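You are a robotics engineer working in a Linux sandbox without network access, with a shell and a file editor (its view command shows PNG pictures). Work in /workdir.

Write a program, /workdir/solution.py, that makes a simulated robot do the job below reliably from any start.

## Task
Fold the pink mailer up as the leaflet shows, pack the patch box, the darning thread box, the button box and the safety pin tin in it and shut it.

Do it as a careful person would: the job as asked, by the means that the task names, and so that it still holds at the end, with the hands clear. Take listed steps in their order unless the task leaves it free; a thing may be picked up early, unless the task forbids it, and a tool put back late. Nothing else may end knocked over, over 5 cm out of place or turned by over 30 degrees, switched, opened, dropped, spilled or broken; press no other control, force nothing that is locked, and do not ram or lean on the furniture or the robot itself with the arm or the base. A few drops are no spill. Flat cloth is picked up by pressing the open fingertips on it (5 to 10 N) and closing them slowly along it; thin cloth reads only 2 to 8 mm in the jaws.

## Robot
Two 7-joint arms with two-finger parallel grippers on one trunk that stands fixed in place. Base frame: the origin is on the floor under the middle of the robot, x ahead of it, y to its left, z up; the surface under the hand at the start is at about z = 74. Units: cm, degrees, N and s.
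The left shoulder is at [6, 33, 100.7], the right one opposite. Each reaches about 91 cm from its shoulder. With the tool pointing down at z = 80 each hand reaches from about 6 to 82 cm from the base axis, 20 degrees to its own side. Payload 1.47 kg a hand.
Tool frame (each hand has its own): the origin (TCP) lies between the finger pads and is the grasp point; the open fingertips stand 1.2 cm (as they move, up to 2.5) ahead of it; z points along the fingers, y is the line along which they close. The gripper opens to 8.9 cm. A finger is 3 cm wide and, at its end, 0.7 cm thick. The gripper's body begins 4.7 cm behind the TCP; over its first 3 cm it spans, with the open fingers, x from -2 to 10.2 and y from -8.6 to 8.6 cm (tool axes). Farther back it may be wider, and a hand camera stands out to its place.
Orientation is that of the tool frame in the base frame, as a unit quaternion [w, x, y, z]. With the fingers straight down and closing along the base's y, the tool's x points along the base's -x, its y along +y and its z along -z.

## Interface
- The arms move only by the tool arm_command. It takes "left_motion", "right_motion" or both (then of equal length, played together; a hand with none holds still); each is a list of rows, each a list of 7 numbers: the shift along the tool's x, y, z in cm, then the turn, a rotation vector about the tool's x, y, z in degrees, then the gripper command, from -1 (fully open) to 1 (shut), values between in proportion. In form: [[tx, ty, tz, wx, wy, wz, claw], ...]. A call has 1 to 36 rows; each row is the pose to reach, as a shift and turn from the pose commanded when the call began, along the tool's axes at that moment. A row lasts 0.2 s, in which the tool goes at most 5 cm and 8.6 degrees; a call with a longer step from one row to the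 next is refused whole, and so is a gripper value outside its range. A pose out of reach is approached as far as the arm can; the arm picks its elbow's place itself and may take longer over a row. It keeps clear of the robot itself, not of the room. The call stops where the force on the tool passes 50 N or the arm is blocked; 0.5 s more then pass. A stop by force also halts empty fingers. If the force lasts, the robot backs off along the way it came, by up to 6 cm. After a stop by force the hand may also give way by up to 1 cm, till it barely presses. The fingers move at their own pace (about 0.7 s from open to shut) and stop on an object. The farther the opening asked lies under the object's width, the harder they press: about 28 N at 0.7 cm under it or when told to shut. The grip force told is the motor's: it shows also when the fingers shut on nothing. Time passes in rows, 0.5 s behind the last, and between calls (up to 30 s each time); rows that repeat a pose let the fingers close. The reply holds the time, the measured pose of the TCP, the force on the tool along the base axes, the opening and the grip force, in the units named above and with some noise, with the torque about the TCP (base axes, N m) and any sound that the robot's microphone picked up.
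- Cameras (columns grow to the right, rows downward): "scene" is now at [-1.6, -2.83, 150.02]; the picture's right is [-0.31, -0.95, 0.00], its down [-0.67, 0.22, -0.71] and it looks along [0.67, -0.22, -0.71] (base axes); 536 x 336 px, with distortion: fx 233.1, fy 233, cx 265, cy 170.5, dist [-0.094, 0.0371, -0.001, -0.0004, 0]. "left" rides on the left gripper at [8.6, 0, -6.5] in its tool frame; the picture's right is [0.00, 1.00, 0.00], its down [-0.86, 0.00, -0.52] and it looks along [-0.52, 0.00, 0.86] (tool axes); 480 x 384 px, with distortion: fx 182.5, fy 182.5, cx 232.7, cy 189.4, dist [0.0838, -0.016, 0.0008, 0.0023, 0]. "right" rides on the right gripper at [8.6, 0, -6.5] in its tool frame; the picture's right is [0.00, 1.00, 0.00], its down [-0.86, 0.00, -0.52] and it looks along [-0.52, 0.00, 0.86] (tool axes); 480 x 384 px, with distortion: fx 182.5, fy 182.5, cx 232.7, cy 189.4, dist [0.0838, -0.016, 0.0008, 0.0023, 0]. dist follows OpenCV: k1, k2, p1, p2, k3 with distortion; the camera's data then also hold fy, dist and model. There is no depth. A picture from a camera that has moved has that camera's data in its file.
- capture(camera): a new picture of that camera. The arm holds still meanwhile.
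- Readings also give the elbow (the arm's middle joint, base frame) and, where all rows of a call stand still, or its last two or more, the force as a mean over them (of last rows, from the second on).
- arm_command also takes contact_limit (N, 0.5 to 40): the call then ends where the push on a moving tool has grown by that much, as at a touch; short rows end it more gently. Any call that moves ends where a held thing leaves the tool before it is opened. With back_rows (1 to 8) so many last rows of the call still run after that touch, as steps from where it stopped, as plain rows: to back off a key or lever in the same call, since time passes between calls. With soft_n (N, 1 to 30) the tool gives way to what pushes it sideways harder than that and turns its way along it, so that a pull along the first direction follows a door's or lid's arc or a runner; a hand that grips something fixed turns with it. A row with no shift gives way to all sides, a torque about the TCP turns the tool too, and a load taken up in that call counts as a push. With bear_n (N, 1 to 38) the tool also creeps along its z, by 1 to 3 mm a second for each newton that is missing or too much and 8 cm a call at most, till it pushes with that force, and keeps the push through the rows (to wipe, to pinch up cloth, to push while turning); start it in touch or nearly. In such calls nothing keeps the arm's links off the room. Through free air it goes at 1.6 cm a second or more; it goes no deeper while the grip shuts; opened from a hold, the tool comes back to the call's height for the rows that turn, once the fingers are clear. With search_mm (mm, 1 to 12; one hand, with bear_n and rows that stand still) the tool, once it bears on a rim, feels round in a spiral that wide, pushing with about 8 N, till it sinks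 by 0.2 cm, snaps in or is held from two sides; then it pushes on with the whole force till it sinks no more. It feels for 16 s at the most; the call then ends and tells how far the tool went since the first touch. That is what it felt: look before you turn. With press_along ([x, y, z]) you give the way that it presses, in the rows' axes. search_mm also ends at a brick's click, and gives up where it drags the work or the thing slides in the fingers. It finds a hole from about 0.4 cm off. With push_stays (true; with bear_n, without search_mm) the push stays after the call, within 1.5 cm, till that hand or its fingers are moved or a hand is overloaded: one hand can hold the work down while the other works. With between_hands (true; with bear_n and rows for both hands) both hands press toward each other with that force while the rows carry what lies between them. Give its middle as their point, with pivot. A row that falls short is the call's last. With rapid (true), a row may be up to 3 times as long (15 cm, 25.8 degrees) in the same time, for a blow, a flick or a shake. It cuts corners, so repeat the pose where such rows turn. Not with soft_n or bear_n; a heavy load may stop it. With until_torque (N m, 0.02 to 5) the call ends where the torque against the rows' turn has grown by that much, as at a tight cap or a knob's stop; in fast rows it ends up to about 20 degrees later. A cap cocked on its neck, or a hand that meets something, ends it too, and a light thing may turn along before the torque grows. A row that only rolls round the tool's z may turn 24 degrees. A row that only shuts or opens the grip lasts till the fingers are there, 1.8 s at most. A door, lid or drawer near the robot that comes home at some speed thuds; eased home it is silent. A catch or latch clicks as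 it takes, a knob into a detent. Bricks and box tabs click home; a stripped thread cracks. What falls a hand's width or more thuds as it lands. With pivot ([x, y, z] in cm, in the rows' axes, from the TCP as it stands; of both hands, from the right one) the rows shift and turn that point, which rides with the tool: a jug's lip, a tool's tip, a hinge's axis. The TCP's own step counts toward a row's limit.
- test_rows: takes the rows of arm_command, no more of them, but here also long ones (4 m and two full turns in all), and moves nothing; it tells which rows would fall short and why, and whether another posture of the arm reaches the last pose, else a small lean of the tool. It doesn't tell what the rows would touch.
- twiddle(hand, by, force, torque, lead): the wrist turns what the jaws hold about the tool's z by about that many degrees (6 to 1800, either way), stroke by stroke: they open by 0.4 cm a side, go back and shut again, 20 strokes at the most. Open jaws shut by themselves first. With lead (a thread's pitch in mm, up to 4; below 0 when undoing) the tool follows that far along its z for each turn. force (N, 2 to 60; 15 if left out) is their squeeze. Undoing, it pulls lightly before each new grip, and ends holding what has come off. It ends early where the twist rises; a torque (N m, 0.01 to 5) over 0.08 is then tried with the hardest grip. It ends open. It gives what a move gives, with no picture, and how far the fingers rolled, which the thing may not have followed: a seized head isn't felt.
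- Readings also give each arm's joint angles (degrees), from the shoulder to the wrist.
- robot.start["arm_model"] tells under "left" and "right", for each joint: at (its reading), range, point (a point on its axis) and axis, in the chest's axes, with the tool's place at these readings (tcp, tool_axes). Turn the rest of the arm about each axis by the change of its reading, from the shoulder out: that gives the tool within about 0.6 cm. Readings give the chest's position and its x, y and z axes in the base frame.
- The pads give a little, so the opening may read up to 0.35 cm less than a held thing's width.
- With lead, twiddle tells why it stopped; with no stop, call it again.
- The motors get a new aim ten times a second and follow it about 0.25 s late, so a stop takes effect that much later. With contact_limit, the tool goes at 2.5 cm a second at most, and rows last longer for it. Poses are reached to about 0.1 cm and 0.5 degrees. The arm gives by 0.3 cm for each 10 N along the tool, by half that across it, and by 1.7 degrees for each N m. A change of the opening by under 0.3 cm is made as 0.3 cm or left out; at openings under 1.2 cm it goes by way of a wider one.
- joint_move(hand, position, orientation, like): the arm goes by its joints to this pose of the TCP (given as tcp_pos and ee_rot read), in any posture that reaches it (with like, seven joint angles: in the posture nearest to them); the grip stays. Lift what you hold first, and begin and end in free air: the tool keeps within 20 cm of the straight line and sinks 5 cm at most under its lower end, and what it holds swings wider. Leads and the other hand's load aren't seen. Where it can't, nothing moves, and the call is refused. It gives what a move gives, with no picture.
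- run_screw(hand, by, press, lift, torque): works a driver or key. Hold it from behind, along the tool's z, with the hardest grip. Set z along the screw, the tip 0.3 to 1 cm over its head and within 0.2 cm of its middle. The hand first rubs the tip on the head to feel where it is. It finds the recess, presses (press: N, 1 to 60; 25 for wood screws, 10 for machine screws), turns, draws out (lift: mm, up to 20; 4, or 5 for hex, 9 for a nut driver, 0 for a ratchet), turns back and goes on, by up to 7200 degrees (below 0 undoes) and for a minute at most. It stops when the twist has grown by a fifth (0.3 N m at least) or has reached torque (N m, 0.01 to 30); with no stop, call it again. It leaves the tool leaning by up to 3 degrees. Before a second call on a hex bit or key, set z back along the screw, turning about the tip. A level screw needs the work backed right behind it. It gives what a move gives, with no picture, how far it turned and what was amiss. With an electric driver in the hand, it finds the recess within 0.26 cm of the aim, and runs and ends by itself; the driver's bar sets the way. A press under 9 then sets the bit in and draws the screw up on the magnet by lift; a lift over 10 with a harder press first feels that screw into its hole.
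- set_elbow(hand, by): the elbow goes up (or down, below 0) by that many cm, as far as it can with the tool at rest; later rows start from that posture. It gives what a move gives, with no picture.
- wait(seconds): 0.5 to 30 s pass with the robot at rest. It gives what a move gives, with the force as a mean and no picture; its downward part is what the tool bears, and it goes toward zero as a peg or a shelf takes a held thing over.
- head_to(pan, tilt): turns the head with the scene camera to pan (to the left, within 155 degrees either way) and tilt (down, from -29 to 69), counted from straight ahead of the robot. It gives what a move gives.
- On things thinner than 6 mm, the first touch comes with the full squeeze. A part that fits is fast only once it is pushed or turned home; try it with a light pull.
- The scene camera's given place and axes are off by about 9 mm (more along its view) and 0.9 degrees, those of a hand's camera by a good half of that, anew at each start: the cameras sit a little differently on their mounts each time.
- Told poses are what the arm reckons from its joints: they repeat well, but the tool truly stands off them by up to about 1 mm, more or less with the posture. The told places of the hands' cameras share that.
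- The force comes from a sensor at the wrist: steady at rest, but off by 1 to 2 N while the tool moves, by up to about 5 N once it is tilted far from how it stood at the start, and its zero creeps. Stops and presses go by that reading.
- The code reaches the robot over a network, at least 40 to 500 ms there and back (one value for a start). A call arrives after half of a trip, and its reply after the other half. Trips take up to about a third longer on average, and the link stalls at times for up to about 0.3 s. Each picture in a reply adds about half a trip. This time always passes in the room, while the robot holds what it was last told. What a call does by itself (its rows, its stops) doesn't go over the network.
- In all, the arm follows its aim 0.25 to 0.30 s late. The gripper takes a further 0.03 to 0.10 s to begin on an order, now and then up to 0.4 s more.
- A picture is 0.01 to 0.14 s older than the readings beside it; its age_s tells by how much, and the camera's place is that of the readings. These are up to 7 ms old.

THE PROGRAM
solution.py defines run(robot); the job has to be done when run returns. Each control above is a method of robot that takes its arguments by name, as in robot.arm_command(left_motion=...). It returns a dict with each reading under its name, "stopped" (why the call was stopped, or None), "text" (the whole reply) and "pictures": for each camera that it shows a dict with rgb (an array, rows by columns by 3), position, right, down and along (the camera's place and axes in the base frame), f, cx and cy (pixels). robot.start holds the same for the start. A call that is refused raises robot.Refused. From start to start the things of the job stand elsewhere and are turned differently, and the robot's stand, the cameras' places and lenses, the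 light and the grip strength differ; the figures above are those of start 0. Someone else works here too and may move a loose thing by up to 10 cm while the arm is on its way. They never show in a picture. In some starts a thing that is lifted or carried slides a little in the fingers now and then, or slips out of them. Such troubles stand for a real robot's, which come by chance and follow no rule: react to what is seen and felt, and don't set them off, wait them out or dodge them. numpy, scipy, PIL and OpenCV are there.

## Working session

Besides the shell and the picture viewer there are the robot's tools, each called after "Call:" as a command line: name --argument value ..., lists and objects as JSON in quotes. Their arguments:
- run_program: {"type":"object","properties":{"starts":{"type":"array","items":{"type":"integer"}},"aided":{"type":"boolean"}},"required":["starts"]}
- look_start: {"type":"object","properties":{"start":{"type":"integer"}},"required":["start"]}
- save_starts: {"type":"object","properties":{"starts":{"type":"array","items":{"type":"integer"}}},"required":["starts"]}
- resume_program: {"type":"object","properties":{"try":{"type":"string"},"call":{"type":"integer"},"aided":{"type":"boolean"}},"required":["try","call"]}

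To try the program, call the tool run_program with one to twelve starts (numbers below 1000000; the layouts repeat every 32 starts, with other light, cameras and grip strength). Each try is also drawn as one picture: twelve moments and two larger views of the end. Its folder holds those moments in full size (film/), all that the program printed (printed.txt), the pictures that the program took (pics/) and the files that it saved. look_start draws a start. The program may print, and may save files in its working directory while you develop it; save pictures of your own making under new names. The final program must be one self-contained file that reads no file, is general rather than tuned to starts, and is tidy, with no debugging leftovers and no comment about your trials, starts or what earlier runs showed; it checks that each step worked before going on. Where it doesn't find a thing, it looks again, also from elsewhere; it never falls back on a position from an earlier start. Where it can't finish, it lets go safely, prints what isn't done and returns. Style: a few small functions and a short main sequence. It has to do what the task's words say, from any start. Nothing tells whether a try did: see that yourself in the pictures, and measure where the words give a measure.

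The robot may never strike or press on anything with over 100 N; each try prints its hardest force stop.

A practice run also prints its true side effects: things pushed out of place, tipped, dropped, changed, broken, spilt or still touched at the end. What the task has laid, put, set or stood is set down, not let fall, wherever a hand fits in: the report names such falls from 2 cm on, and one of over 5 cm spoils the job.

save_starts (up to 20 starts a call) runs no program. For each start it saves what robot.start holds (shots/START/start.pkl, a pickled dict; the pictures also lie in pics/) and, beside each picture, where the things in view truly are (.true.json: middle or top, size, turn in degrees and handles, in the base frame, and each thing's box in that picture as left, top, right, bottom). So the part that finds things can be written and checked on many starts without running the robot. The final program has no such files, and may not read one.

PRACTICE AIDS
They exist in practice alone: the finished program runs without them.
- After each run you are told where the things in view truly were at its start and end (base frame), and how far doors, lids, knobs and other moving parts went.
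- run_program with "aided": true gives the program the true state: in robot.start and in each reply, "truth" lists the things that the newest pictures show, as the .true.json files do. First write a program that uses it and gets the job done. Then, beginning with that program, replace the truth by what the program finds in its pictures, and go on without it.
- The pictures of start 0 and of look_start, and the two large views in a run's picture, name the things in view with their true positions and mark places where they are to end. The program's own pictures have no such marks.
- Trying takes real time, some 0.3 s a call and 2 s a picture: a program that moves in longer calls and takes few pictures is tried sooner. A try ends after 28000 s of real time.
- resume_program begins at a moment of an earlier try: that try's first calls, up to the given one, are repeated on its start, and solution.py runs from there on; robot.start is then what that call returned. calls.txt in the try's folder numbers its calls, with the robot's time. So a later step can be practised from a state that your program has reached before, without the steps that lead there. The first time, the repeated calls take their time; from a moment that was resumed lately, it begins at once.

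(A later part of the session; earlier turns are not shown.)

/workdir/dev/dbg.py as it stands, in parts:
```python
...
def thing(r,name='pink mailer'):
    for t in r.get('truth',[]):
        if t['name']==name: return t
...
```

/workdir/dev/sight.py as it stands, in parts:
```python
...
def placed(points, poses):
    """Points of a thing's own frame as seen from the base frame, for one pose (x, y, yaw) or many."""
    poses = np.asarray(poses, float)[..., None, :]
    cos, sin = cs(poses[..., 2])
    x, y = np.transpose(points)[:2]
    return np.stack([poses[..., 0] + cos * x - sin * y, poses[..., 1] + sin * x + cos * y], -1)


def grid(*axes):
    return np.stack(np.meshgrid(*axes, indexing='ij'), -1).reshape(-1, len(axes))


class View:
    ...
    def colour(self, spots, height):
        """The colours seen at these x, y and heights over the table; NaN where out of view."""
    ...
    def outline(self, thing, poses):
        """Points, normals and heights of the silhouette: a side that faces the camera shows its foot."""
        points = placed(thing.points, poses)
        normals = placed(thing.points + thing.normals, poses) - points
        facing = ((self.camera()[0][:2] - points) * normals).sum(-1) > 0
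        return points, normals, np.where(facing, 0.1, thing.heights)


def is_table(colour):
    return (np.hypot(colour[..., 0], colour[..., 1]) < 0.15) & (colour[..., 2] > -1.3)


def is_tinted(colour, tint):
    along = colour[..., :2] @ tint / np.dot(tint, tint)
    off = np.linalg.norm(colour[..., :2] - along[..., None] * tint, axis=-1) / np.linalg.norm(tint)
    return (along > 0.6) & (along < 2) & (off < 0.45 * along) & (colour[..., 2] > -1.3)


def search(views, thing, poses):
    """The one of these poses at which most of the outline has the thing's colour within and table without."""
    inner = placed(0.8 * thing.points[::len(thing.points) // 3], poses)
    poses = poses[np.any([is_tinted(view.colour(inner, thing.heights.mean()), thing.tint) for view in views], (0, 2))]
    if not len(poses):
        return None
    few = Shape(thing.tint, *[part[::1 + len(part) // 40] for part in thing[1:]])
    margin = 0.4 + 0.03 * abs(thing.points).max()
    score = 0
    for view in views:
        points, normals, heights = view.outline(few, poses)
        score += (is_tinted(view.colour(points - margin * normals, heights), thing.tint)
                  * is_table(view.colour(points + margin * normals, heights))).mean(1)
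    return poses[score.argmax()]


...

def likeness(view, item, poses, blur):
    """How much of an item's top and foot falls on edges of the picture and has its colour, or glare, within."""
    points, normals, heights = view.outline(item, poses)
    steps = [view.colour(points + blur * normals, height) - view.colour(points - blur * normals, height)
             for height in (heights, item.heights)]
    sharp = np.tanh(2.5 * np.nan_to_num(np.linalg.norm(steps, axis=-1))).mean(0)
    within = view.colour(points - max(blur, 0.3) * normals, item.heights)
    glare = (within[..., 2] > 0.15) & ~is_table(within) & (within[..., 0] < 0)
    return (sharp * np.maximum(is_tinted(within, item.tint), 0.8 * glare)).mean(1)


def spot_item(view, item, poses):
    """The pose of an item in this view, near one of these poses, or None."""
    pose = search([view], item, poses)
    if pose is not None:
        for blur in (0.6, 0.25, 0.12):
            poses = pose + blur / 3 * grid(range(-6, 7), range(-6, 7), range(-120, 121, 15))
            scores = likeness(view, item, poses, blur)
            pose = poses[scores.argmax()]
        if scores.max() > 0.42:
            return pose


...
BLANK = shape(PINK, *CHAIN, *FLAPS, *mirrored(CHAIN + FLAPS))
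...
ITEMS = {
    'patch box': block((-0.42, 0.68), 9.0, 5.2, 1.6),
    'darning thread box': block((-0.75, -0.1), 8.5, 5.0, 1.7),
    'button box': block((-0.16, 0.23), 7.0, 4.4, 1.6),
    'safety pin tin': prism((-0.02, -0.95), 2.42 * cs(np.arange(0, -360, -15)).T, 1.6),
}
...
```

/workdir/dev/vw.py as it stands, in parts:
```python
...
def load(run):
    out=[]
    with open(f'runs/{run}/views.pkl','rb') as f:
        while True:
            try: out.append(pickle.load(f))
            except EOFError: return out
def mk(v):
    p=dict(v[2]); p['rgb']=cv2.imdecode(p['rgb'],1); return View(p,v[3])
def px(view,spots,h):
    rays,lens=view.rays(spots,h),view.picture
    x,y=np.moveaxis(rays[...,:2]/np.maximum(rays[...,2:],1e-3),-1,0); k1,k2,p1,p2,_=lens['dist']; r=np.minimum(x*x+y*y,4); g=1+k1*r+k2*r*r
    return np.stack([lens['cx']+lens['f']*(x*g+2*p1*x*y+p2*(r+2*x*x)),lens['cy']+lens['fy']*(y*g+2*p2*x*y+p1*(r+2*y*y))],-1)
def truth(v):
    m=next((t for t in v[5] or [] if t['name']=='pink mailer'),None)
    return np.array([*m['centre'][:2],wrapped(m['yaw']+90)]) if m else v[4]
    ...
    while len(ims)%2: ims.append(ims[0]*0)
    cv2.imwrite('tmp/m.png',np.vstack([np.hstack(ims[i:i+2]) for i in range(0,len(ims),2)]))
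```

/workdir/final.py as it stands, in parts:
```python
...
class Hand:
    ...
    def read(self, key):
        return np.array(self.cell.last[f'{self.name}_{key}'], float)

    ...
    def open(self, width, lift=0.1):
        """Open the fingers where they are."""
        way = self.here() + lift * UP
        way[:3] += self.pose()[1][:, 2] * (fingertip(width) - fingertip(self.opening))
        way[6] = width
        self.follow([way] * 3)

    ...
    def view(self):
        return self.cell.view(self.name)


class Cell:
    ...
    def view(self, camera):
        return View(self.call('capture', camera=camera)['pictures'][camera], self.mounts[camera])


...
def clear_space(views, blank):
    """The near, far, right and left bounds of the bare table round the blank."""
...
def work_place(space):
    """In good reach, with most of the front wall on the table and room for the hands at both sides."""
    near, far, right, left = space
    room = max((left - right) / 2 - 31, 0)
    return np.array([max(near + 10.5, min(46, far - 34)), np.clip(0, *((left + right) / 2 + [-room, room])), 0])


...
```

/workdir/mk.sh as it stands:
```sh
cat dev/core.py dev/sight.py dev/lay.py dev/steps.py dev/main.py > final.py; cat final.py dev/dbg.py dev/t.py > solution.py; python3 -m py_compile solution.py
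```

```bash
cd /workdir; grep -h -A2 "^#[0-9]* press_tabs<latch_side.*F\[.* 1[0-9]\.[0-9]\]" runs/06[024]*/log.txt | grep -v "^--" | grep -v "open<\|rise<" | cut -c1-110 | awk '{print}' | sort | uniq | awk '{ $1=""; print }' | sort | uniq -c | sort -k1nr | head -50
cat > tmp/d1.py <<'EOF'
import sys; __name__='m'
exec(open('dev/vw.py').read())
np.set_printoptions(precision=2,suppress=True,linewidth=200)
v=next(v for v in load('064_start38') if v[0]==267); w=mk(v); name='darning thread box'; sh=ITEMS[name]
t=next(t for t in v[5] if t['name']==name); t=np.array([*t['centre'][:2],t['yaw']])
p=search([w],sh,t+[.4,-.3,3]+grid(range(-12,13),range(-12,13),range(0,180,10))); print(t,p)
print([likeness(w,sh,t[None],b) for b in (.6,.25,.12)])
P,N,H=w.outline(sh,t)
print(np.c_[w.colour(P-.35*N,sh.heights),w.colour(P+.6*N,H),is_table(w.colour(P+.6*N,H))][::2])
EOF
python3 tmp/d1.py
```

```text
     22  press_tabs<latch_side heard: click
      1  latch_side<fold_side L[-0.3 8.6 2.1] F[-0. -0.7 -0.4]
      1  latch_side<fold_side L[-0.3 8.6 2.3] F[ 0.1 -0.3 -0.2]
      1  press_tabs<latch_side L[-0.2 8.9 1.5] F[-2.8 2.2 11.8] LWt=89 LiW=90 LoW=90
      1  press_tabs<latch_side L[-0.3 8.7 1.4] F[-4.3 1. 11.4] LWt=89 LiW=90 bW=88
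      1  press_tabs<latch_side L[-0.3 8.8 1.3] F[-4.7 1.7 12.5] LWt=90 LiW=90 dM[ 0.1 -0.3 0.6] tilt0
      1  press_tabs<latch_side L[-0.3 8.8 1.4] F[-3.7 0. 11.4] LWt=90 LiW=90 LoW=90 bW=88
      1  press_tabs<latch_side L[-0.3 8.8 1.4] F[-4.1 1.2 11.8] LWt=89 LiW=91 bW=88
      1  press_tabs<latch_side L[-0.3 8.8 1.4] F[-4.1 1.3 11.5] LWt=89 LiW=90 LoW=90 bW=88
      1  press_tabs<latch_side L[-0.3 8.8 1.4] F[-4.2 1.1 11.5] LWt=90 LiW=90 bW=88
      1  press_tabs<latch_side L[-0.3 8.8 1.4] F[-4.2 1.3 11.7] LWt=88 LiW=91 bW=88
      1  press_tabs<latch_side L[-0.3 8.8 1.4] F[-4.3 4. 11.6]
      1  press_tabs<latch_side L[-0.3 8.8 1.5] F[-2.1 0.9 10.3] LWt=90 LiW=90
      1  press_tabs<latch_side L[-0.3 8.9 1.4] F[-3.2 0.3 11.5] LWt=89 LiW=90 bW=89 dM[ 0.1 -0.3 -0.4] tilt0
      1  press_tabs<latch_side L[-0.3 8.9 1.4] F[-4.7 1.9 12.5] LWt=90 LiW=90 bW=88
      1  press_tabs<latch_side L[-0.3 8.9 1.4] F[-5.5 1.3 13.2] LWt=91 LiW=88
      1  press_tabs<latch_side L[-0.3 9. 1.4] F[-4.4 0.1 12.4] LWt=89 LiW=90 dM[ 0.3 -0.3 -0.3] tilt0
      1  press_tabs<latch_side L[-0.3 9.1 3.4] F[0.1 0.3 0.2]
      1  press_tabs<latch_side L[-0.4 8.9 1.4] F[-4. 1.2 11.5] LWt=89 LiW=90 bW=88
      1  press_tabs<latch_side L[-0.4 9.2 3.3] F[-0.4 0.4 -0.6]
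      1  press_tabs<latch_side R[-0.3 -8.8 1.4] F[-3. -1.4 12.1] RWt=87 RiW=92
      1  press_tabs<latch_side R[-0.3 -8.8 1.4] F[-3. -2.8 11.5] RWt=90 RiW=89 RoW=90
      1  press_tabs<latch_side R[-0.3 -8.8 1.4] F[-3.3 -1.6 12.3] RWt=89 RiW=90 dM[ 0.1 -0.3 0.1] tilt0
      1  press_tabs<latch_side R[-0.3 -8.8 1.4] F[-3.4 -2.8 11.5] RWt=90 RiW=90
      1  press_tabs<latch_side R[-0.3 -8.8 1.4] F[-4.9 -2.3 13.5] RWt=90 RiW=90
      1  press_tabs<latch_side R[-0.3 -8.8 1.4] F[-5. -0.9 11.1] RWt=89 RiW=90
      1  press_tabs<latch_side R[-0.3 -8.8 1.4] F[-5.2 -1.4 12.7] RWt=91 RiW=88
      1  press_tabs<latch_side R[-0.3 -8.8 1.4] F[-5.2 -2.1 12.1] RWt=88 RiW=91
      1  press_tabs<latch_side R[-0.3 -8.8 1.4] F[-5.5 -1.8 13.1] RWt=90 RiW=89
      1  press_tabs<latch_side R[-0.3 -8.9 1.3] F[-5. -1.9 11.5] RWt=90 RiW=89
      1  press_tabs<latch_side R[-0.3 -8.9 1.4] F[-5. -0.7 13.1] RWt=92 RiW=88
      1  press_tabs<latch_side R[-0.3 -9. 1.4] F[-3.8 -1.3 11.1] RWt=90 RiW=89
      1  press_tabs<latch_side R[-0.4 -8.8 1.4] F[-3.4 0.4 10.6] RWt=89 RiW=90
      1  press_tabs<latch_side R[-0.4 -9.2 3.3] F[-0.2 0.1 0.4]
      1  press_tabs<latch_side R[-0.4 -9.2 3.3] F[0.5 0.1 0.5] dM[ 0.1 -0.3 0.1] tilt0
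[ 51.5 -51.9 149. ] [ 53.9 -51.2 242. ]
[array([0.68]), array([0.79]), array([0.66])]
[[-0.7  -0.1  -0.01 -0.04  0.06 -0.18  1.  ]
 [-0.58 -0.02  0.1  -0.04  0.09 -0.32  1.  ]
 [-0.56 -0.01  0.1  -0.05  0.04 -0.41  1.  ]
 [-0.48  0.06  0.11 -0.05  0.08 -0.42  1.  ]
 [-0.42  0.12  0.22 -0.05  0.09 -0.42  1.  ]
 [-0.34  0.19  0.43 -0.06  0.12 -0.29  1.  ]
 [-0.27  0.24  0.76 -0.06  0.06 -0.22  1.  ]
 [-0.26  0.23  0.73 -0.05  0.07 -0.08  1.  ]
 [-0.35  0.17  0.44 -0.04  0.05  0.13  1.  ]
 [-0.5   0.06  0.22 -0.04  0.05  0.1   1.  ]
 [-0.59 -0.06  0.12 -0.06  0.05  0.18  1.  ]
 [-0.69 -0.12  0.08 -0.05  0.09  0.2   1.  ]
 [-0.75 -0.13  0.07 -0.03  0.05  0.13  1.  ]
 [-0.52 -0.09  0.02 -0.03  0.05  0.03  1.  ]
 [-0.57 -0.02  0.12 -0.05  0.08  0.04  1.  ]
 [-0.5   0.11  0.18 -0.01  0.05 -0.08  1.  ]
 [-0.36  0.1   0.33 -0.05  0.07  0.01  1.  ]
 [-0.29  0.18  0.53 -0.05  0.09 -0.02  1.  ]
 [-0.23  0.23  0.84 -0.06  0.08 -0.01  1.  ]
 [-0.22  0.25  0.91 -0.06  0.12 -0.06  1.  ]
 [-0.22  0.25  0.91 -0.06  0.05 -0.12  1.  ]
 [-0.29  0.19  0.65 -0.05  0.07 -0.2   1.  ]
 [-0.39  0.11  0.34 -0.04  0.07 -0.3   1.  ]
 [-0.6  -0.02  0.04  0.02  0.02 -0.71  1.  ]]
```

```bash
cd /workdir; python3 - <<'EOF'
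s=open('dev/sight.py').read()
s=s.replace('''def search(views, thing, poses):''','''def belonging(colour, tint):
    """1 where the colour is this tint, less where glare may hide it, else 0."""
    glare = (colour[..., 2] > 0.15) & (colour[..., 0] < 0) & ~is_table(colour)
    return np.maximum(is_tinted(colour, tint), 0.6 * glare)


def search(views, thing, poses):''')
s=s.replace("score += (is_tinted(view.colour(points - margin * normals, heights), thing.tint)\n","score += (belonging(view.colour(points - margin * normals, heights), thing.tint)\n")
old=s[s.index("def likeness"):s.index("def spot_item")]
new='''def likeness(view, item, poses, blur):
    """How much of an item's top and foot falls on edges of the picture and has the item's colour within."""
    points, normals, heights = view.outline(item, poses)
    steps = [view.colour(points + blur * normals, height) - view.colour(points - blur * normals, height)
             for height in (heights, item.heights)]
    sharp = np.tanh(2.5 * np.nan_to_num(np.linalg.norm(steps, axis=-1))).mean(0)
    return (sharp * belonging(view.colour(points - max(blur, 0.3) * normals, item.heights), item.tint)).mean(1)


'''
s=s.replace(old,new).replace("scores.max() > 0.42","scores.max() > 0.45")
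open('dev/sight.py','w').write(s)
EOF
sh mk.sh; python3 tmp/it.py 058 060 062 064 2>&1 | tail -14
```

```text
('butt', 'find_item') 15 max [0.19 0.19 0.6 ] rms [0.12 0.11 0.4 ] score [0.67 0.69 0.7 ] ('062_start36', '280') 0.4
('butt', 'pick_up') 47 max [0.29 0.18 0.95] rms [0.12 0.08 0.39] score [0.63 0.66 0.66] ('058_start7', '288') 0.3
('darn', 'find_item') 19 max [0.29 0.28 0.75] rms [0.14 0.15 0.35] score [0.66 0.66 0.66] ('064_start38', '273') 0.4
('darn', 'pick_up') 50 max [59.95  3.69 28.  ] rms [8.48 0.54 3.99] score [0.42 0.61 0.61] ('064_start42', '320') 0.4
('patc', 'find_item') 15 max [0.2  0.24 1.2 ] rms [0.11 0.1  0.47] score [0.65 0.7  0.7 ] ('064_start44', '324') 0.4
('patc', 'pick_up') 45 max [0.3  0.16 1.  ] rms [0.12 0.09 0.43] score [0.7  0.71 0.77] ('062_start36', '239') 0.4
('safe', 'find_item') 14 max [0.33 0.26 0.  ] rms [0.15 0.13 0.  ] score [0.69 0.72 0.73] ('064_start40', '295') 0.4
('safe', 'pick_up') 43 max [0.51 0.44 0.  ] rms [0.17 0.2  0.  ] score [0.64 0.7  0.72] ('062_start33', '365') 0.3
darning thread box [(0.17, '062_start32', '288', [0, 0, 0]), (0.1, '058_start7', '305', [0, 0, 0]), (0.1, '062_start34', '250', [0, 0, 0])]
safety pin tin [(0.31, '060_start9', '216', [0, 0, 0]), (0.31, '060_start9', '264', [0, 0, 0]), (0.31, '062_start33', '334', [0, 0, 0])]
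patch box [(0.23, '060_start26', '259', [0, 0, 0]), (0.23, '060_start9', '240', [0, 0, 0]), (0.22, '060_start28', '329', [0, 0, 0])]
button box [(0.34, '062_start32', '288', [0, 0, 0]), (0.33, '062_start35', '302', [0, 0, 0]), (0.32, '062_start36', '256', [0, 0, 0])]
```

```bash
cd /workdir; sed -n '1,/== .*start the front/p' runs/064_start45/log.txt | grep -v "park<\|rise<park\|survey<lay" | cut -c1-150 | head -120
```

```text
>> 0 lay the blank square | frame=[50.0, 0.0, 0.0] mounts=[[0.0, 0.0, 0.0, 0.0, 0.0, 0.0], [0.0, 0.0, 0.0, 0.0, 0.0, 0.0]]
  see#5 pink [  58.7   -7.8 -133.2] err[-0.22 -0.06 -0.15] share 0.69 locate<survey
  mounts [-0.1  0.1  0.1  0.4 -0.3 -0.1] [ 0.2 -0.4  1.  -0.2 -0.3  0.5] [0.61 0.61 0.84 0.97 0.88 0.56 0.97 0.96 0.89 0.55]
#24 push_blank<lay_square L[-8.  23.4  1.6] F[-0.4 -0.3  0.1]  dM[   3.9    2.3 -133. ] tilt0
#25 push_blank<lay_square L[-7.8 23.3  0.1] F[-0.2 -0.3  0. ]  dM[   3.9    2.3 -133. ] tilt0
#26 push_blank<lay_square L[-17.4  15.8   0.1] F[-0.4 -0.4  0. ]  dM[   0.5   -0.2 -116. ] tilt0
  see#30 pink [  55.4  -10.2 -116. ] err[-0.07  0.01  0.05] share 0.89 locate<lay_square
#31 push_blank<lay_square R[ 19.2 -16.9   1.4] F[-0.1 -0.1 -0.1]  dM[   1.8   -0.2 -116. ] tilt0
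#32 push_blank<lay_square R[ 19.2 -16.9   0.1] F[-0.1 -0.1  0.1]  dM[   1.8   -0.2 -116. ] tilt0
#33 push_blank<lay_square R[23.1 -6.7  0.2] F[ 0.  -0.1  0.4]  dM[   1.1    3.3 -100. ] tilt0
  !33 push_blank<lay_square right hand out of reach, approached as far as the arm can: row 13 (row 13: the arm is stretched; short by 0.4 cm and 1.0 d
  FAIL#34 the right hand fell short
#35 rise<let_go R[22.8 -6.8  7. ] F[-0.4 -0.2  0. ]  dM[   1.1    3.3 -100. ] tilt0
  !35 rise<let_go right hand out of reach, approached as far as the arm can: row 1 (row 1: the arm is stretched; short by 1.2 cm and 0.0 degrees)
  FAIL#35 the right hand fell short
  FAIL#37 the right hand fell short
#38 rise<let_go R[21.2 -6.8 10.5] F[-0.3  0.   0.1]  dM[  -0.1    3.3 -100. ] tilt0
  !38 rise<let_go right hand out of reach, approached as far as the arm can: row 1 (row 1: the arm is stretched; short by 2.1 cm and 0.0 degrees)
  FAIL#38 the right hand fell short
  see#43 pink [ 54.8  -6.7 -99.8] err[-0.04 -0.01  0.17] share 0.81 locate<survey
  mounts [-0.1  0.2  0.1  0.4 -0.3 -0.1] [ 0.1 -0.4  1.1 -0.2 -0.1  0.5] [0.65 0.56 0.85 0.84 0.74 0.67 0.85 0.85 0.71 0.56]
#62 push_blank<lay_square R[15.3 -7.1  1.6] F[-0.2  0.2  0.3]  dM[   0.7    3.3 -100. ] tilt0
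#63 push_blank<lay_square R[15.2 -7.2  0. ] F[-0.2  0.3  0.1]  dM[   0.7    3.3 -100. ] tilt0
#64 push_blank<lay_square R[16.5  4.3  0.1] F[-0.2  0.2  0.2]  dM[ -0.9   8.4 -79. ] tilt0
  see#68 pink [ 53.1  -1.6 -79.5] err[-0.13 -0.04 -0.47] share 0.84 locate<lay_square
#69 push_blank<lay_square L[-18.2   8.7   1.6] F[ 0.2  0.1 -0.1]  dM[ -0.6   4.  -79. ] tilt0
#70 push_blank<lay_square L[-18.    8.8   0.1] F[ 0.  -0.1  0.1]  dM[ -0.6   4.  -79. ] tilt0
#71 push_blank<lay_square L[-18.4  -0.3   0.1] F[ 0.1 -0.1 -0.2]  dM[ -0.2   0.1 -65. ] tilt0
  see#76 pink [ 53.5  -5.5 -65.5] err[-0.08  0.01 -0.53] share 0.85 locate<lay_square
#77 push_blank<lay_square L[ 9.4 19.1  1.6] F[-0.3  0.3  0.2]  dM[ -1.4   3.6 -65. ] tilt0
#78 push_blank<lay_square L[ 9.4 19.   0.1] F[-0.4 -0.1  0. ]  dM[ -1.4   3.6 -65. ] tilt0
#79 push_blank<lay_square L[-3.4 17.2  0.1] F[-0.4 -0.2 -0.1]  dM[ -7.6  -1.1 -46. ] tilt0
  see#84 pink [ 47.4 -10.2 -46.4] err[-0.05  0.03 -0.41] share 0.73 locate<lay_square
#85 push_blank<lay_square R[  7.9 -26.4   1.7] F[-0.1  0.4 -0.1]  dM[ -2.7  -0.2 -46. ] tilt0
#86 push_blank<lay_square R[  7.8 -26.4   0.1] F[-0.2  0.3 -0.2]  dM[ -2.7  -0.2 -46. ] tilt0
#87 push_blank<lay_square R[ 17.5 -19.    0.1] F[-0.1  0.6 -0.2]  dM[ -1.4   1.8 -28. ] tilt0
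  see#92 pink [ 48.6  -8.2 -28.2] err[-0.12  0.   -0.16] share 0.83 locate<lay_square
#93 push_blank<lay_square L[13.7 18.6  1.5] F[-0.5  0.  -0.1]  dM[ -3.4   1.8 -28. ] tilt0
#94 push_blank<lay_square L[13.8 18.6  0.1] F[-0.3 -0.1 -0.1]  dM[ -3.4   1.8 -28. ] tilt0
#95 push_blank<lay_square L[ 3.2 23.3  0.1] F[-0.4 -0.3  0.1]  dM[ -7.4   1.4 -10. ] tilt0
  see#99 pink [ 44.6  -8.5 -10.2] err[-0.07  0.07 -0.23] share 0.79 locate<lay_square
#100 push_blank<lay_square L[-10.4  18.4   1.6] F[-0.4 -0.2 -0.2]  dM[ -3.9   0.6 -10. ] tilt0
#101 push_blank<lay_square L[-10.3  18.5   0.1] F[-0.4 -0.1  0.4]  dM[ -3.9   0.6 -10. ] tilt0
#102 push_blank<lay_square L[-12.8  14.5   0.1] F[ 0.2 -0.4  0.2]  dM[-4.1 -1.7 -4. ] tilt0
  see#106 pink [ 44.4 -10.9  -4.4] err[-0.09 -0.02 -0.44] share 0.84 locate<lay_square
#107 push_blank<lay_square R[ 21.4 -13.3   1.5] F[0.  0.8 0.1]  dM[-3.9 -0.9 -4. ] tilt0
#108 push_blank<lay_square R[ 21.4 -13.2   0.1] F[0.1 0.7 0. ]  dM[-3.9 -0.9 -4. ] tilt0
#109 push_blank<lay_square R[ 21.9 -11.7   0.2] F[-0.1  0.9 -0.2]  dM[-3.9 -0.7 -3. ] tilt0
  see#113 pink [ 44.4 -10.7  -2.9] err[-0.07 -0.04  0.05] share 0.81 locate<lay_square
== 113 lay the blank square True 
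>> 113 start the front and back creases | frame=[44.43, -10.74, -2.95] mounts=[[-0.06, 0.19, 0.11, 0.41, -0.33, -0.12], [0.06, -0.36, 1.06, -0.16, -0.
#114 start_creases L[-11.9   8.   14. ] F[-0.2 -0.1  0.1] 
#115 pin<start_creases R[ 9.4  0.  10. ] F[-0.1  0.3 -0.3] 
#116 pin<start_creases R[ 9.3 -0.   1.7] F[-0.   0.4 -0.2] 
#117 press<pin R[9.5 0.  1.1] F[-10.4  -4.4  34.5] w4.75 
#118 press<pin R[ 9.3 -0.1  1.2] F[0.4 0.2 2.2] 
  !118 press<pin stopped in row 4 (right hand): the held thing left the tool
#119 press<pin R[ 9.2 -0.   1.1] F[-3.1  1.1 30.4] w4.68 
#120 lift_front_edge<start_creases L[-9.5  3.   9.2] F[-0.4 -0.2  0. ] 
#121 lift_front_edge<start_creases L[-9.5  3.1  0.2] F[-0.5 -0.3 -0.2] 
#122 lift_front_edge<start_creases L[-8.2  2.9  0.2] F[-7.6 -0.2  1.3] 
#123 lift_front_edge<start_creases L[-3.2  3.  12.4] F[-7.9  2.5  4.7] LoW=3 RoW=4 bW=38 fW=12 dM[ 1.3  0.1 -0.1] tilt38
#124 lift_front_edge<start_creases L[-10.    3.    4.1] F[-0.2 -0.1 -0.4] bW=12 fW=1 dM[ 0.4  0.1 -0.1] tilt12
#125 start_creases L[-11.4   3.1   0.7] F[-0.2 -0.1 -0.2]  dM[ 0.4  0.1 -0.1] tilt12
#126 rise<pin R[ 8.6 -0.3  6.8] F[ 0.1  0.7 -0.3] LoW=1 RoW=1 dM[ 0.2 -0.1 -0.1] tilt12
  !126 rise<pin stopped in row 3 (right hand): the held thing left the tool
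#127 rise<pin R[ 9.4 -0.  10. ] F[-0.1  0.5 -0.2]  dM[ 0.2 -0.1 -0.1] tilt12
#128 pin<start_creases R[-0.  -3.   9.9] F[-0.   0.5 -0.1]  dM[ 0.2 -0.1 -0.1] tilt12
#129 pin<start_creases R[ 0.2 -3.   2. ] F[0.1 0.9 5.7] fW=9 dM[ 0.4  0.1 -1.1] tilt7
#130 press<pin R[ 0.2 -3.   1.1] F[-8.2 -2.2 34.8] fW=24 dM[ 0.4 -0.  -1.1] tilt0
#131 press<pin R[ 0.1 -3.   1.1] F[-1.1  1.4 33.9]  dM[ 0.4 -0.  -1.1] tilt0
#132 start_creases L[-6.9  2.9  6.4] F[-2.8 -1.1 -0.3] fW=76 dM[ 0.4 -0.  -1.1] tilt0
#133 start_creases L[-9.9  2.8  5.1] F[-1.4 -1.1  0.6] fW=35 dM[ 0.8 -0.  -3.1] tilt0
  !133 start_creases stopped in row 3 (right hand): the force on the tool passed its limit at 50 N (the readings are from after the stop)
  FAIL#133 stopped in row 3 (right hand): the force on the tool passed its limit at 50 N (the readings are from after the stop); the commanded pose is
#134 rise<let_go L[-9.8  3.  18.9] F[ 0.2  0.  -0.1]  dM[ 0.8 -0.  -3.1] tilt0
#136 rise<let_go R[ 0.1 -3.  18.9] F[-0.2  0.5 -0.4]  dM[ 0.9 -0.  -3.1] tilt12
  see#139 pink [ 45.1 -10.9  -6.1] err[-0.17 -0.09 -0.09] share 0.91 locate<look
#140 start_creases L[-12.   8.  14.] F[-0.1 -0.2 -0.3]  dM[0.2 0.1 0.1] tilt12
#141 pin<start_creases R[ 9.4 -0.   9.9] F[-0.3  0.7 -0.3]  dM[0.2 0.1 0.1] tilt12
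#142 pin<start_creases R[ 9.3 -0.1  1.7] F[-0.5  0.2 -0.2]  dM[0.2 0.1 0.1] tilt12
#143 press<pin R[9.4 0.  1.1] F[-12.3  -4.2  33.8] w4.79  dM[0.3 0.1 0.1] tilt12
#144 press<pin R[9. 0. 1.] F[-2.9  1.6 32.3] w4.68  dM[0.3 0.1 0.1] tilt12
#145 lift_front_edge<start_creases L[-9.5  3.   9.2] F[-0.1 -0.2 -0.2]  dM[0.3 0.1 0.1] tilt12
#146 lift_front_edge<start_creases L[-9.5  3.   0.2] F[ 1.  -0.4  0.7] bW=0
#147 lift_front_edge<start_creases L[-6.1  3.   0.4] F[-7.4  1.7  5. ] fW=39
  !148 HANDS 0.6 lift_front_edge<start_creases
#148 lift_front_edge<start_creases L[-0.9  3.1 12.1] F[-1.1 -0.9 -0.2] LoW=3 RoW=3 bW=27 fW=53 dM[0.7 0.2 0.1] tilt27
#149 lift_front_edge<start_creases L[-10.4   3.    4.1] F[ 0.1  0.  -0.3] LoW=1 RoW=1 bW=4 fW=28 dM[0.2 0.1 0.1] tilt4
#150 lift_front_edge<start_creases L[-9.6  2.9  9.2] F[ 0.  -0.2 -0.2]  dM[0.2 0.1 0.1] tilt4
#151 lift_front_edge<start_creases L[-9.6  3.   0.2] F[-0.   0.1  0.6] bW=0
#152 lift_front_edge<start_creases L[-6.2  3.   0.4] F[-6.7  1.2  4.4] fW=38
  !153 HANDS 0.7 lift_front_edge<start_creases
#153 lift_front_edge<start_creases L[-1.1  3.  12.1] F[-0.8  0.3 -0.8] LoW=3 RoW=3 bW=27 fW=52 dM[0.7 0.1 0.1] tilt27
#154 lift_front_edge<start_creases L[-10.4   3.    4.3] F[-0.   0.1 -0.4] LoW=1 RoW=1 bW=3 fW=28 dM[0.2 0.1 0.1] tilt3
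#155 lift_front_edge<start_creases L[-9.5  3.   9.2] F[ 0.  -0.1 -0.3]  dM[0.2 0.1 0.1] tilt3
#156 lift_front_edge<start_creases L[-9.5  3.   0.2] F[-0.  -0.7  0.7] bW=0
#157 lift_front_edge<start_creases L[-6.1  3.   0.4] F[-5.4  0.9  3.4] fW=40
  !158 HANDS 0.6 lift_front_edge<start_creases
#158 lift_front_edge<start_creases L[-0.9  3.  12.1] F[-1.   0.4 -0.7] LoW=3 RoW=4 bW=27 fW=52 dM[0.7 0.1 0.1] tilt27
#159 lift_front_edge<start_creases L[-10.4   3.1   4.2] F[ 0.  -0.2  0.1] LoW=1 RoW=1 bW=3 fW=28 dM[0.2 0.1 0.1] tilt3
#160 rise<let_go L[-10.4   3.1  19. ] F[-0.1 -0.4 -0.2]  dM[0.2 0.1 0.1] tilt3
#162 open<let_go R[8.9 0.1 0.8] F[ 2.1  6.  20.2] w6.44  dM[0.2 0.1 0.1] tilt3
#163 rise<let_go R[ 8.5 -0.5  8.1] F[-0.1  0.7 -0.4]  dM[0.1 0.1 0.1] tilt4
  !163 rise<let_go stopped in row 3 (right hand): the held thing left the tool
#164 rise<let_go R[ 8.9  0.1 19. ] F[-0.1  0.6 -0.4]  dM[0.1 0.1 0.1] tilt4
  see#167 pink [ 45.1 -10.8  -6.1] err[-0.09 -0.04 -0.13] share 0.97 locate<look
#168 start_creases L[-11.9   8.   14.1] F[ 0.  -0.1  0.1]  dM[0.1 0.  0.1] tilt4
#169 pin<start_creases R[ 9.3 -0.   9.8] F[-0.3  0.6 -0.5]  dM[0.1 0.  0.1] tilt4
#170 pin<start_creases R[ 9.4 -0.1  1.7] F[-0.4  0.7 -0.3]  dM[0.1 0.  0.1] tilt4
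#171 press<pin R[9.6 0.  1.1] F[-11.2  -5.   32.9] w4.79  dM[0.1 0.  0.1] tilt4
#172 press<pin R[9.2 0.  1.1] F[-1.4  2.3 31.7] w4.72  dM[0.1 0.  0.1] tilt4
#173 lift_front_edge<start_creases L[-9.5  3.   9.1] F[ 0.  -0.2 -0.2]  dM[0.1 0.  0.1] tilt4
#174 lift_front_edge<start_creases L[-9.6  3.   0.2] F[ 0.5 -0.2  0.4] bW=0
#175 lift_front_edge<start_creases L[-6.2  3.   0.3] F[-5.3  1.   3.3] fW=39
  !176 HANDS 0.8 lift_front_edge<start_creases
#176 lift_front_edge<start_creases L[-1.   3.1 12.2] F[-1.2 -0.  -0.8] LoW=3 RoW=4 bW=27 fW=52 dM[0.7 0.  0.1] tilt27
#177 lift_front_edge<start_creases L[-10.4   3.    4.2] F[-0.3 -0.3 -0.1] RoW=1 bW=3 fW=28 dM[ 0.1 -0.1  0.1] tilt3
#178 lift_front_edge<start_creases L[-9.5  2.9  9.2] F[ 0.2 -0.5  0. ]  dM[ 0.1 -0.1  0.1] tilt3
#179 lift_front_edge<start_creases L[-9.5  3.1  0.2] F[-0.3 -0.   0.5] LoW=1 bW=0
```

```bash
cd /workdir; cat tmp/sim.py; ls runs/064_start45; ls shots | head -40 | tr '\n' ' '; grep -c "lift_front_edge<" runs/06[024]*/log.txt
```

```text
import pickle,json,time,sys

exec(open('dev/core.py').read()+open('dev/sight.py').read()+open('dev/lay.py').read())
np.set_printoptions(precision=1,suppress=True,linewidth=200)
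rng=np.random.default_rng(0)
for n in range(32):
    s=pickle.load(open(f'shots/{n}/start.pkl','rb'))
    T={t['name']:t for c in s['pictures'] for t in json.load(open(f'shots/{n}/pics/000_{c}.true.json'))['things']}
    m=T['pink mailer']; b=np.array([*m['centre'][:2],wrapped(m['yaw']+90)])
    sp=np.array(clear_space([View(p,np.zeros(6)) for p in s['pictures'].values()],b)); goal=work_place(sp); b0=b.copy(); worst=-9
    t0=time.time()
    for k in range(30):
        if abs(goal - b)[:2].max() < 1.6 and abs(wrapped(b[2])) < 4: break
        SPREAD=15; p=best_push(b,goal,sp); SPREAD=rng.uniform(12,18); b=pushed(b,p)+rng.normal(0,[.2,.2,.5])*p[4]/4
        worst=max(worst,placed(BLANK.points,b)[:,0].max()-sp[1])
    print(n,b0,sp,goal,k,b,round(worst,1),round((time.time()-t0)/(k+1),2))
calls.txt
film
film.png
log.txt
pics
printed.txt
solution.py
trace.txt
views.pkl
0 1 10 11 12 13 14 15 16 17 18 19 2 20 21 22 23 24 25 26 27 28 29 3 30 31 4 5 6 7 8 9 runs/060_start26/log.txt:5
runs/060_start28/log.txt:5
runs/060_start9/log.txt:5
runs/062_start32/log.txt:5
runs/062_start33/log.txt:5
runs/062_start34/log.txt:5
runs/062_start35/log.txt:5
runs/062_start36/log.txt:5
runs/062_start37/log.txt:5
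runs/064_start38/log.txt:5
runs/064_start40/log.txt:5
runs/064_start42/log.txt:5
runs/064_start43/log.txt:5
runs/064_start44/log.txt:5
runs/064_start45/log.txt:57
```

View /workdir/runs/064_start45/film.png

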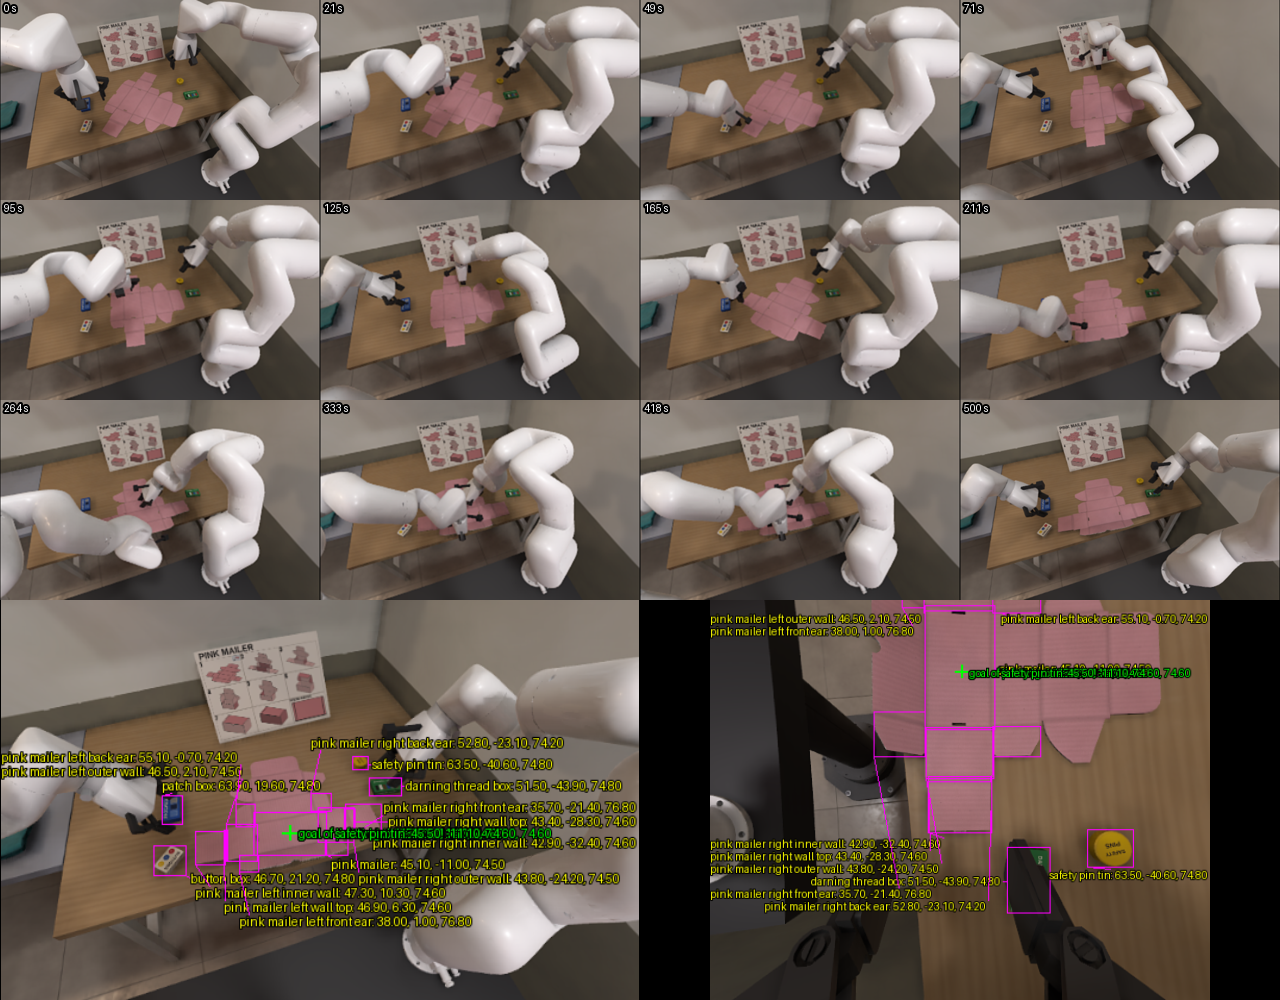

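```bash
cd /workdir; cat > dev/top.py <<'EOF'
# usage: top.py run... : top-down mosaic of the survey views with clear space
import sys; A=sys.argv[1:]; __name__='m'
exec(open('dev/vw.py').read())
ims=[]
for run in A:
    V=[v for v in load(run) if 'survey' in v[6] and v[1]!='scene'][:10]; W=[mk(v) for v in V]; t=truth(V[0])
    sp=clear_space(W,t); print(run,t,sp,work_place(sp))
    spots=grid(np.arange(105,15,-.25),np.arange(60,-60,-.25)); acc=[]
    for w in W:
        q=px(w,spots,0).astype(np.float32); im=cv2.remap(np.float32(w.picture['rgb']),q[:,0].reshape(360,480),q[:,1].reshape(360,480),1,borderValue=(np.nan,)*3); acc.append(im)
    im=np.nan_to_num(np.nanmedian(acc,0)).astype(np.uint8)[...,::-1].copy()
    to=lambda x,y:(int((60-y)*4),int((105-x)*4))
    cv2.rectangle(im,to(sp[0],sp[2]),to(sp[1],sp[3]),(0,255,0))
    for p in placed(BLANK.points,work_place(sp)): cv2.circle(im,to(*p),0,(255,255,0))
    cv2.putText(im,run,(5,15),0,.5,(0,255,255)); ims.append(im)
while len(ims)%3: ims.append(ims[0]*0)
cv2.imwrite('tmp/m.png',np.vstack([np.hstack(ims[i:i+3]) for i in range(0,len(ims),3)]))
EOF
python3 dev/top.py 064_start45 064_start44 064_start42 064_start38 062_start33 060_start9 2>&1 | grep -v Warn
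```

```text
  im=np.nan_to_num(np.nanmedian(acc,0)).astype(np.uint8)[...,::-1].copy()
064_start45 [  58.9   -7.7 -133. ] (np.float64(34.5), np.float64(89.5), np.float64(-39.0), np.float64(18.0)) [ 46.  -10.5   0. ]
064_start44 [  70.4   -1.2 -177. ] (np.float64(38.5), np.float64(88.5), np.float64(-33.0), np.float64(33.0)) [49.  0.  0.]
064_start42 [ 63.2  -5.9 111. ] (np.float64(38.5), np.float64(96.5), np.float64(-29.0), np.float64(35.0)) [49.  2.  0.]
064_start38 [ 51.8 -10.    0. ] (np.float64(34.5), np.float64(86.5), np.float64(-38.0), np.float64(17.0)) [ 46.  -10.5   0. ]
062_start33 [ 61.7  -2.  145. ] (np.float64(34.5), np.float64(91.5), np.float64(-29.0), np.float64(34.0)) [46.  2.  0.]
060_start9 [51.8 10.   0. ] (np.float64(34.5), np.float64(88.5), np.float64(-23.0), np.float64(41.0)) [46.  8.  0.]
```

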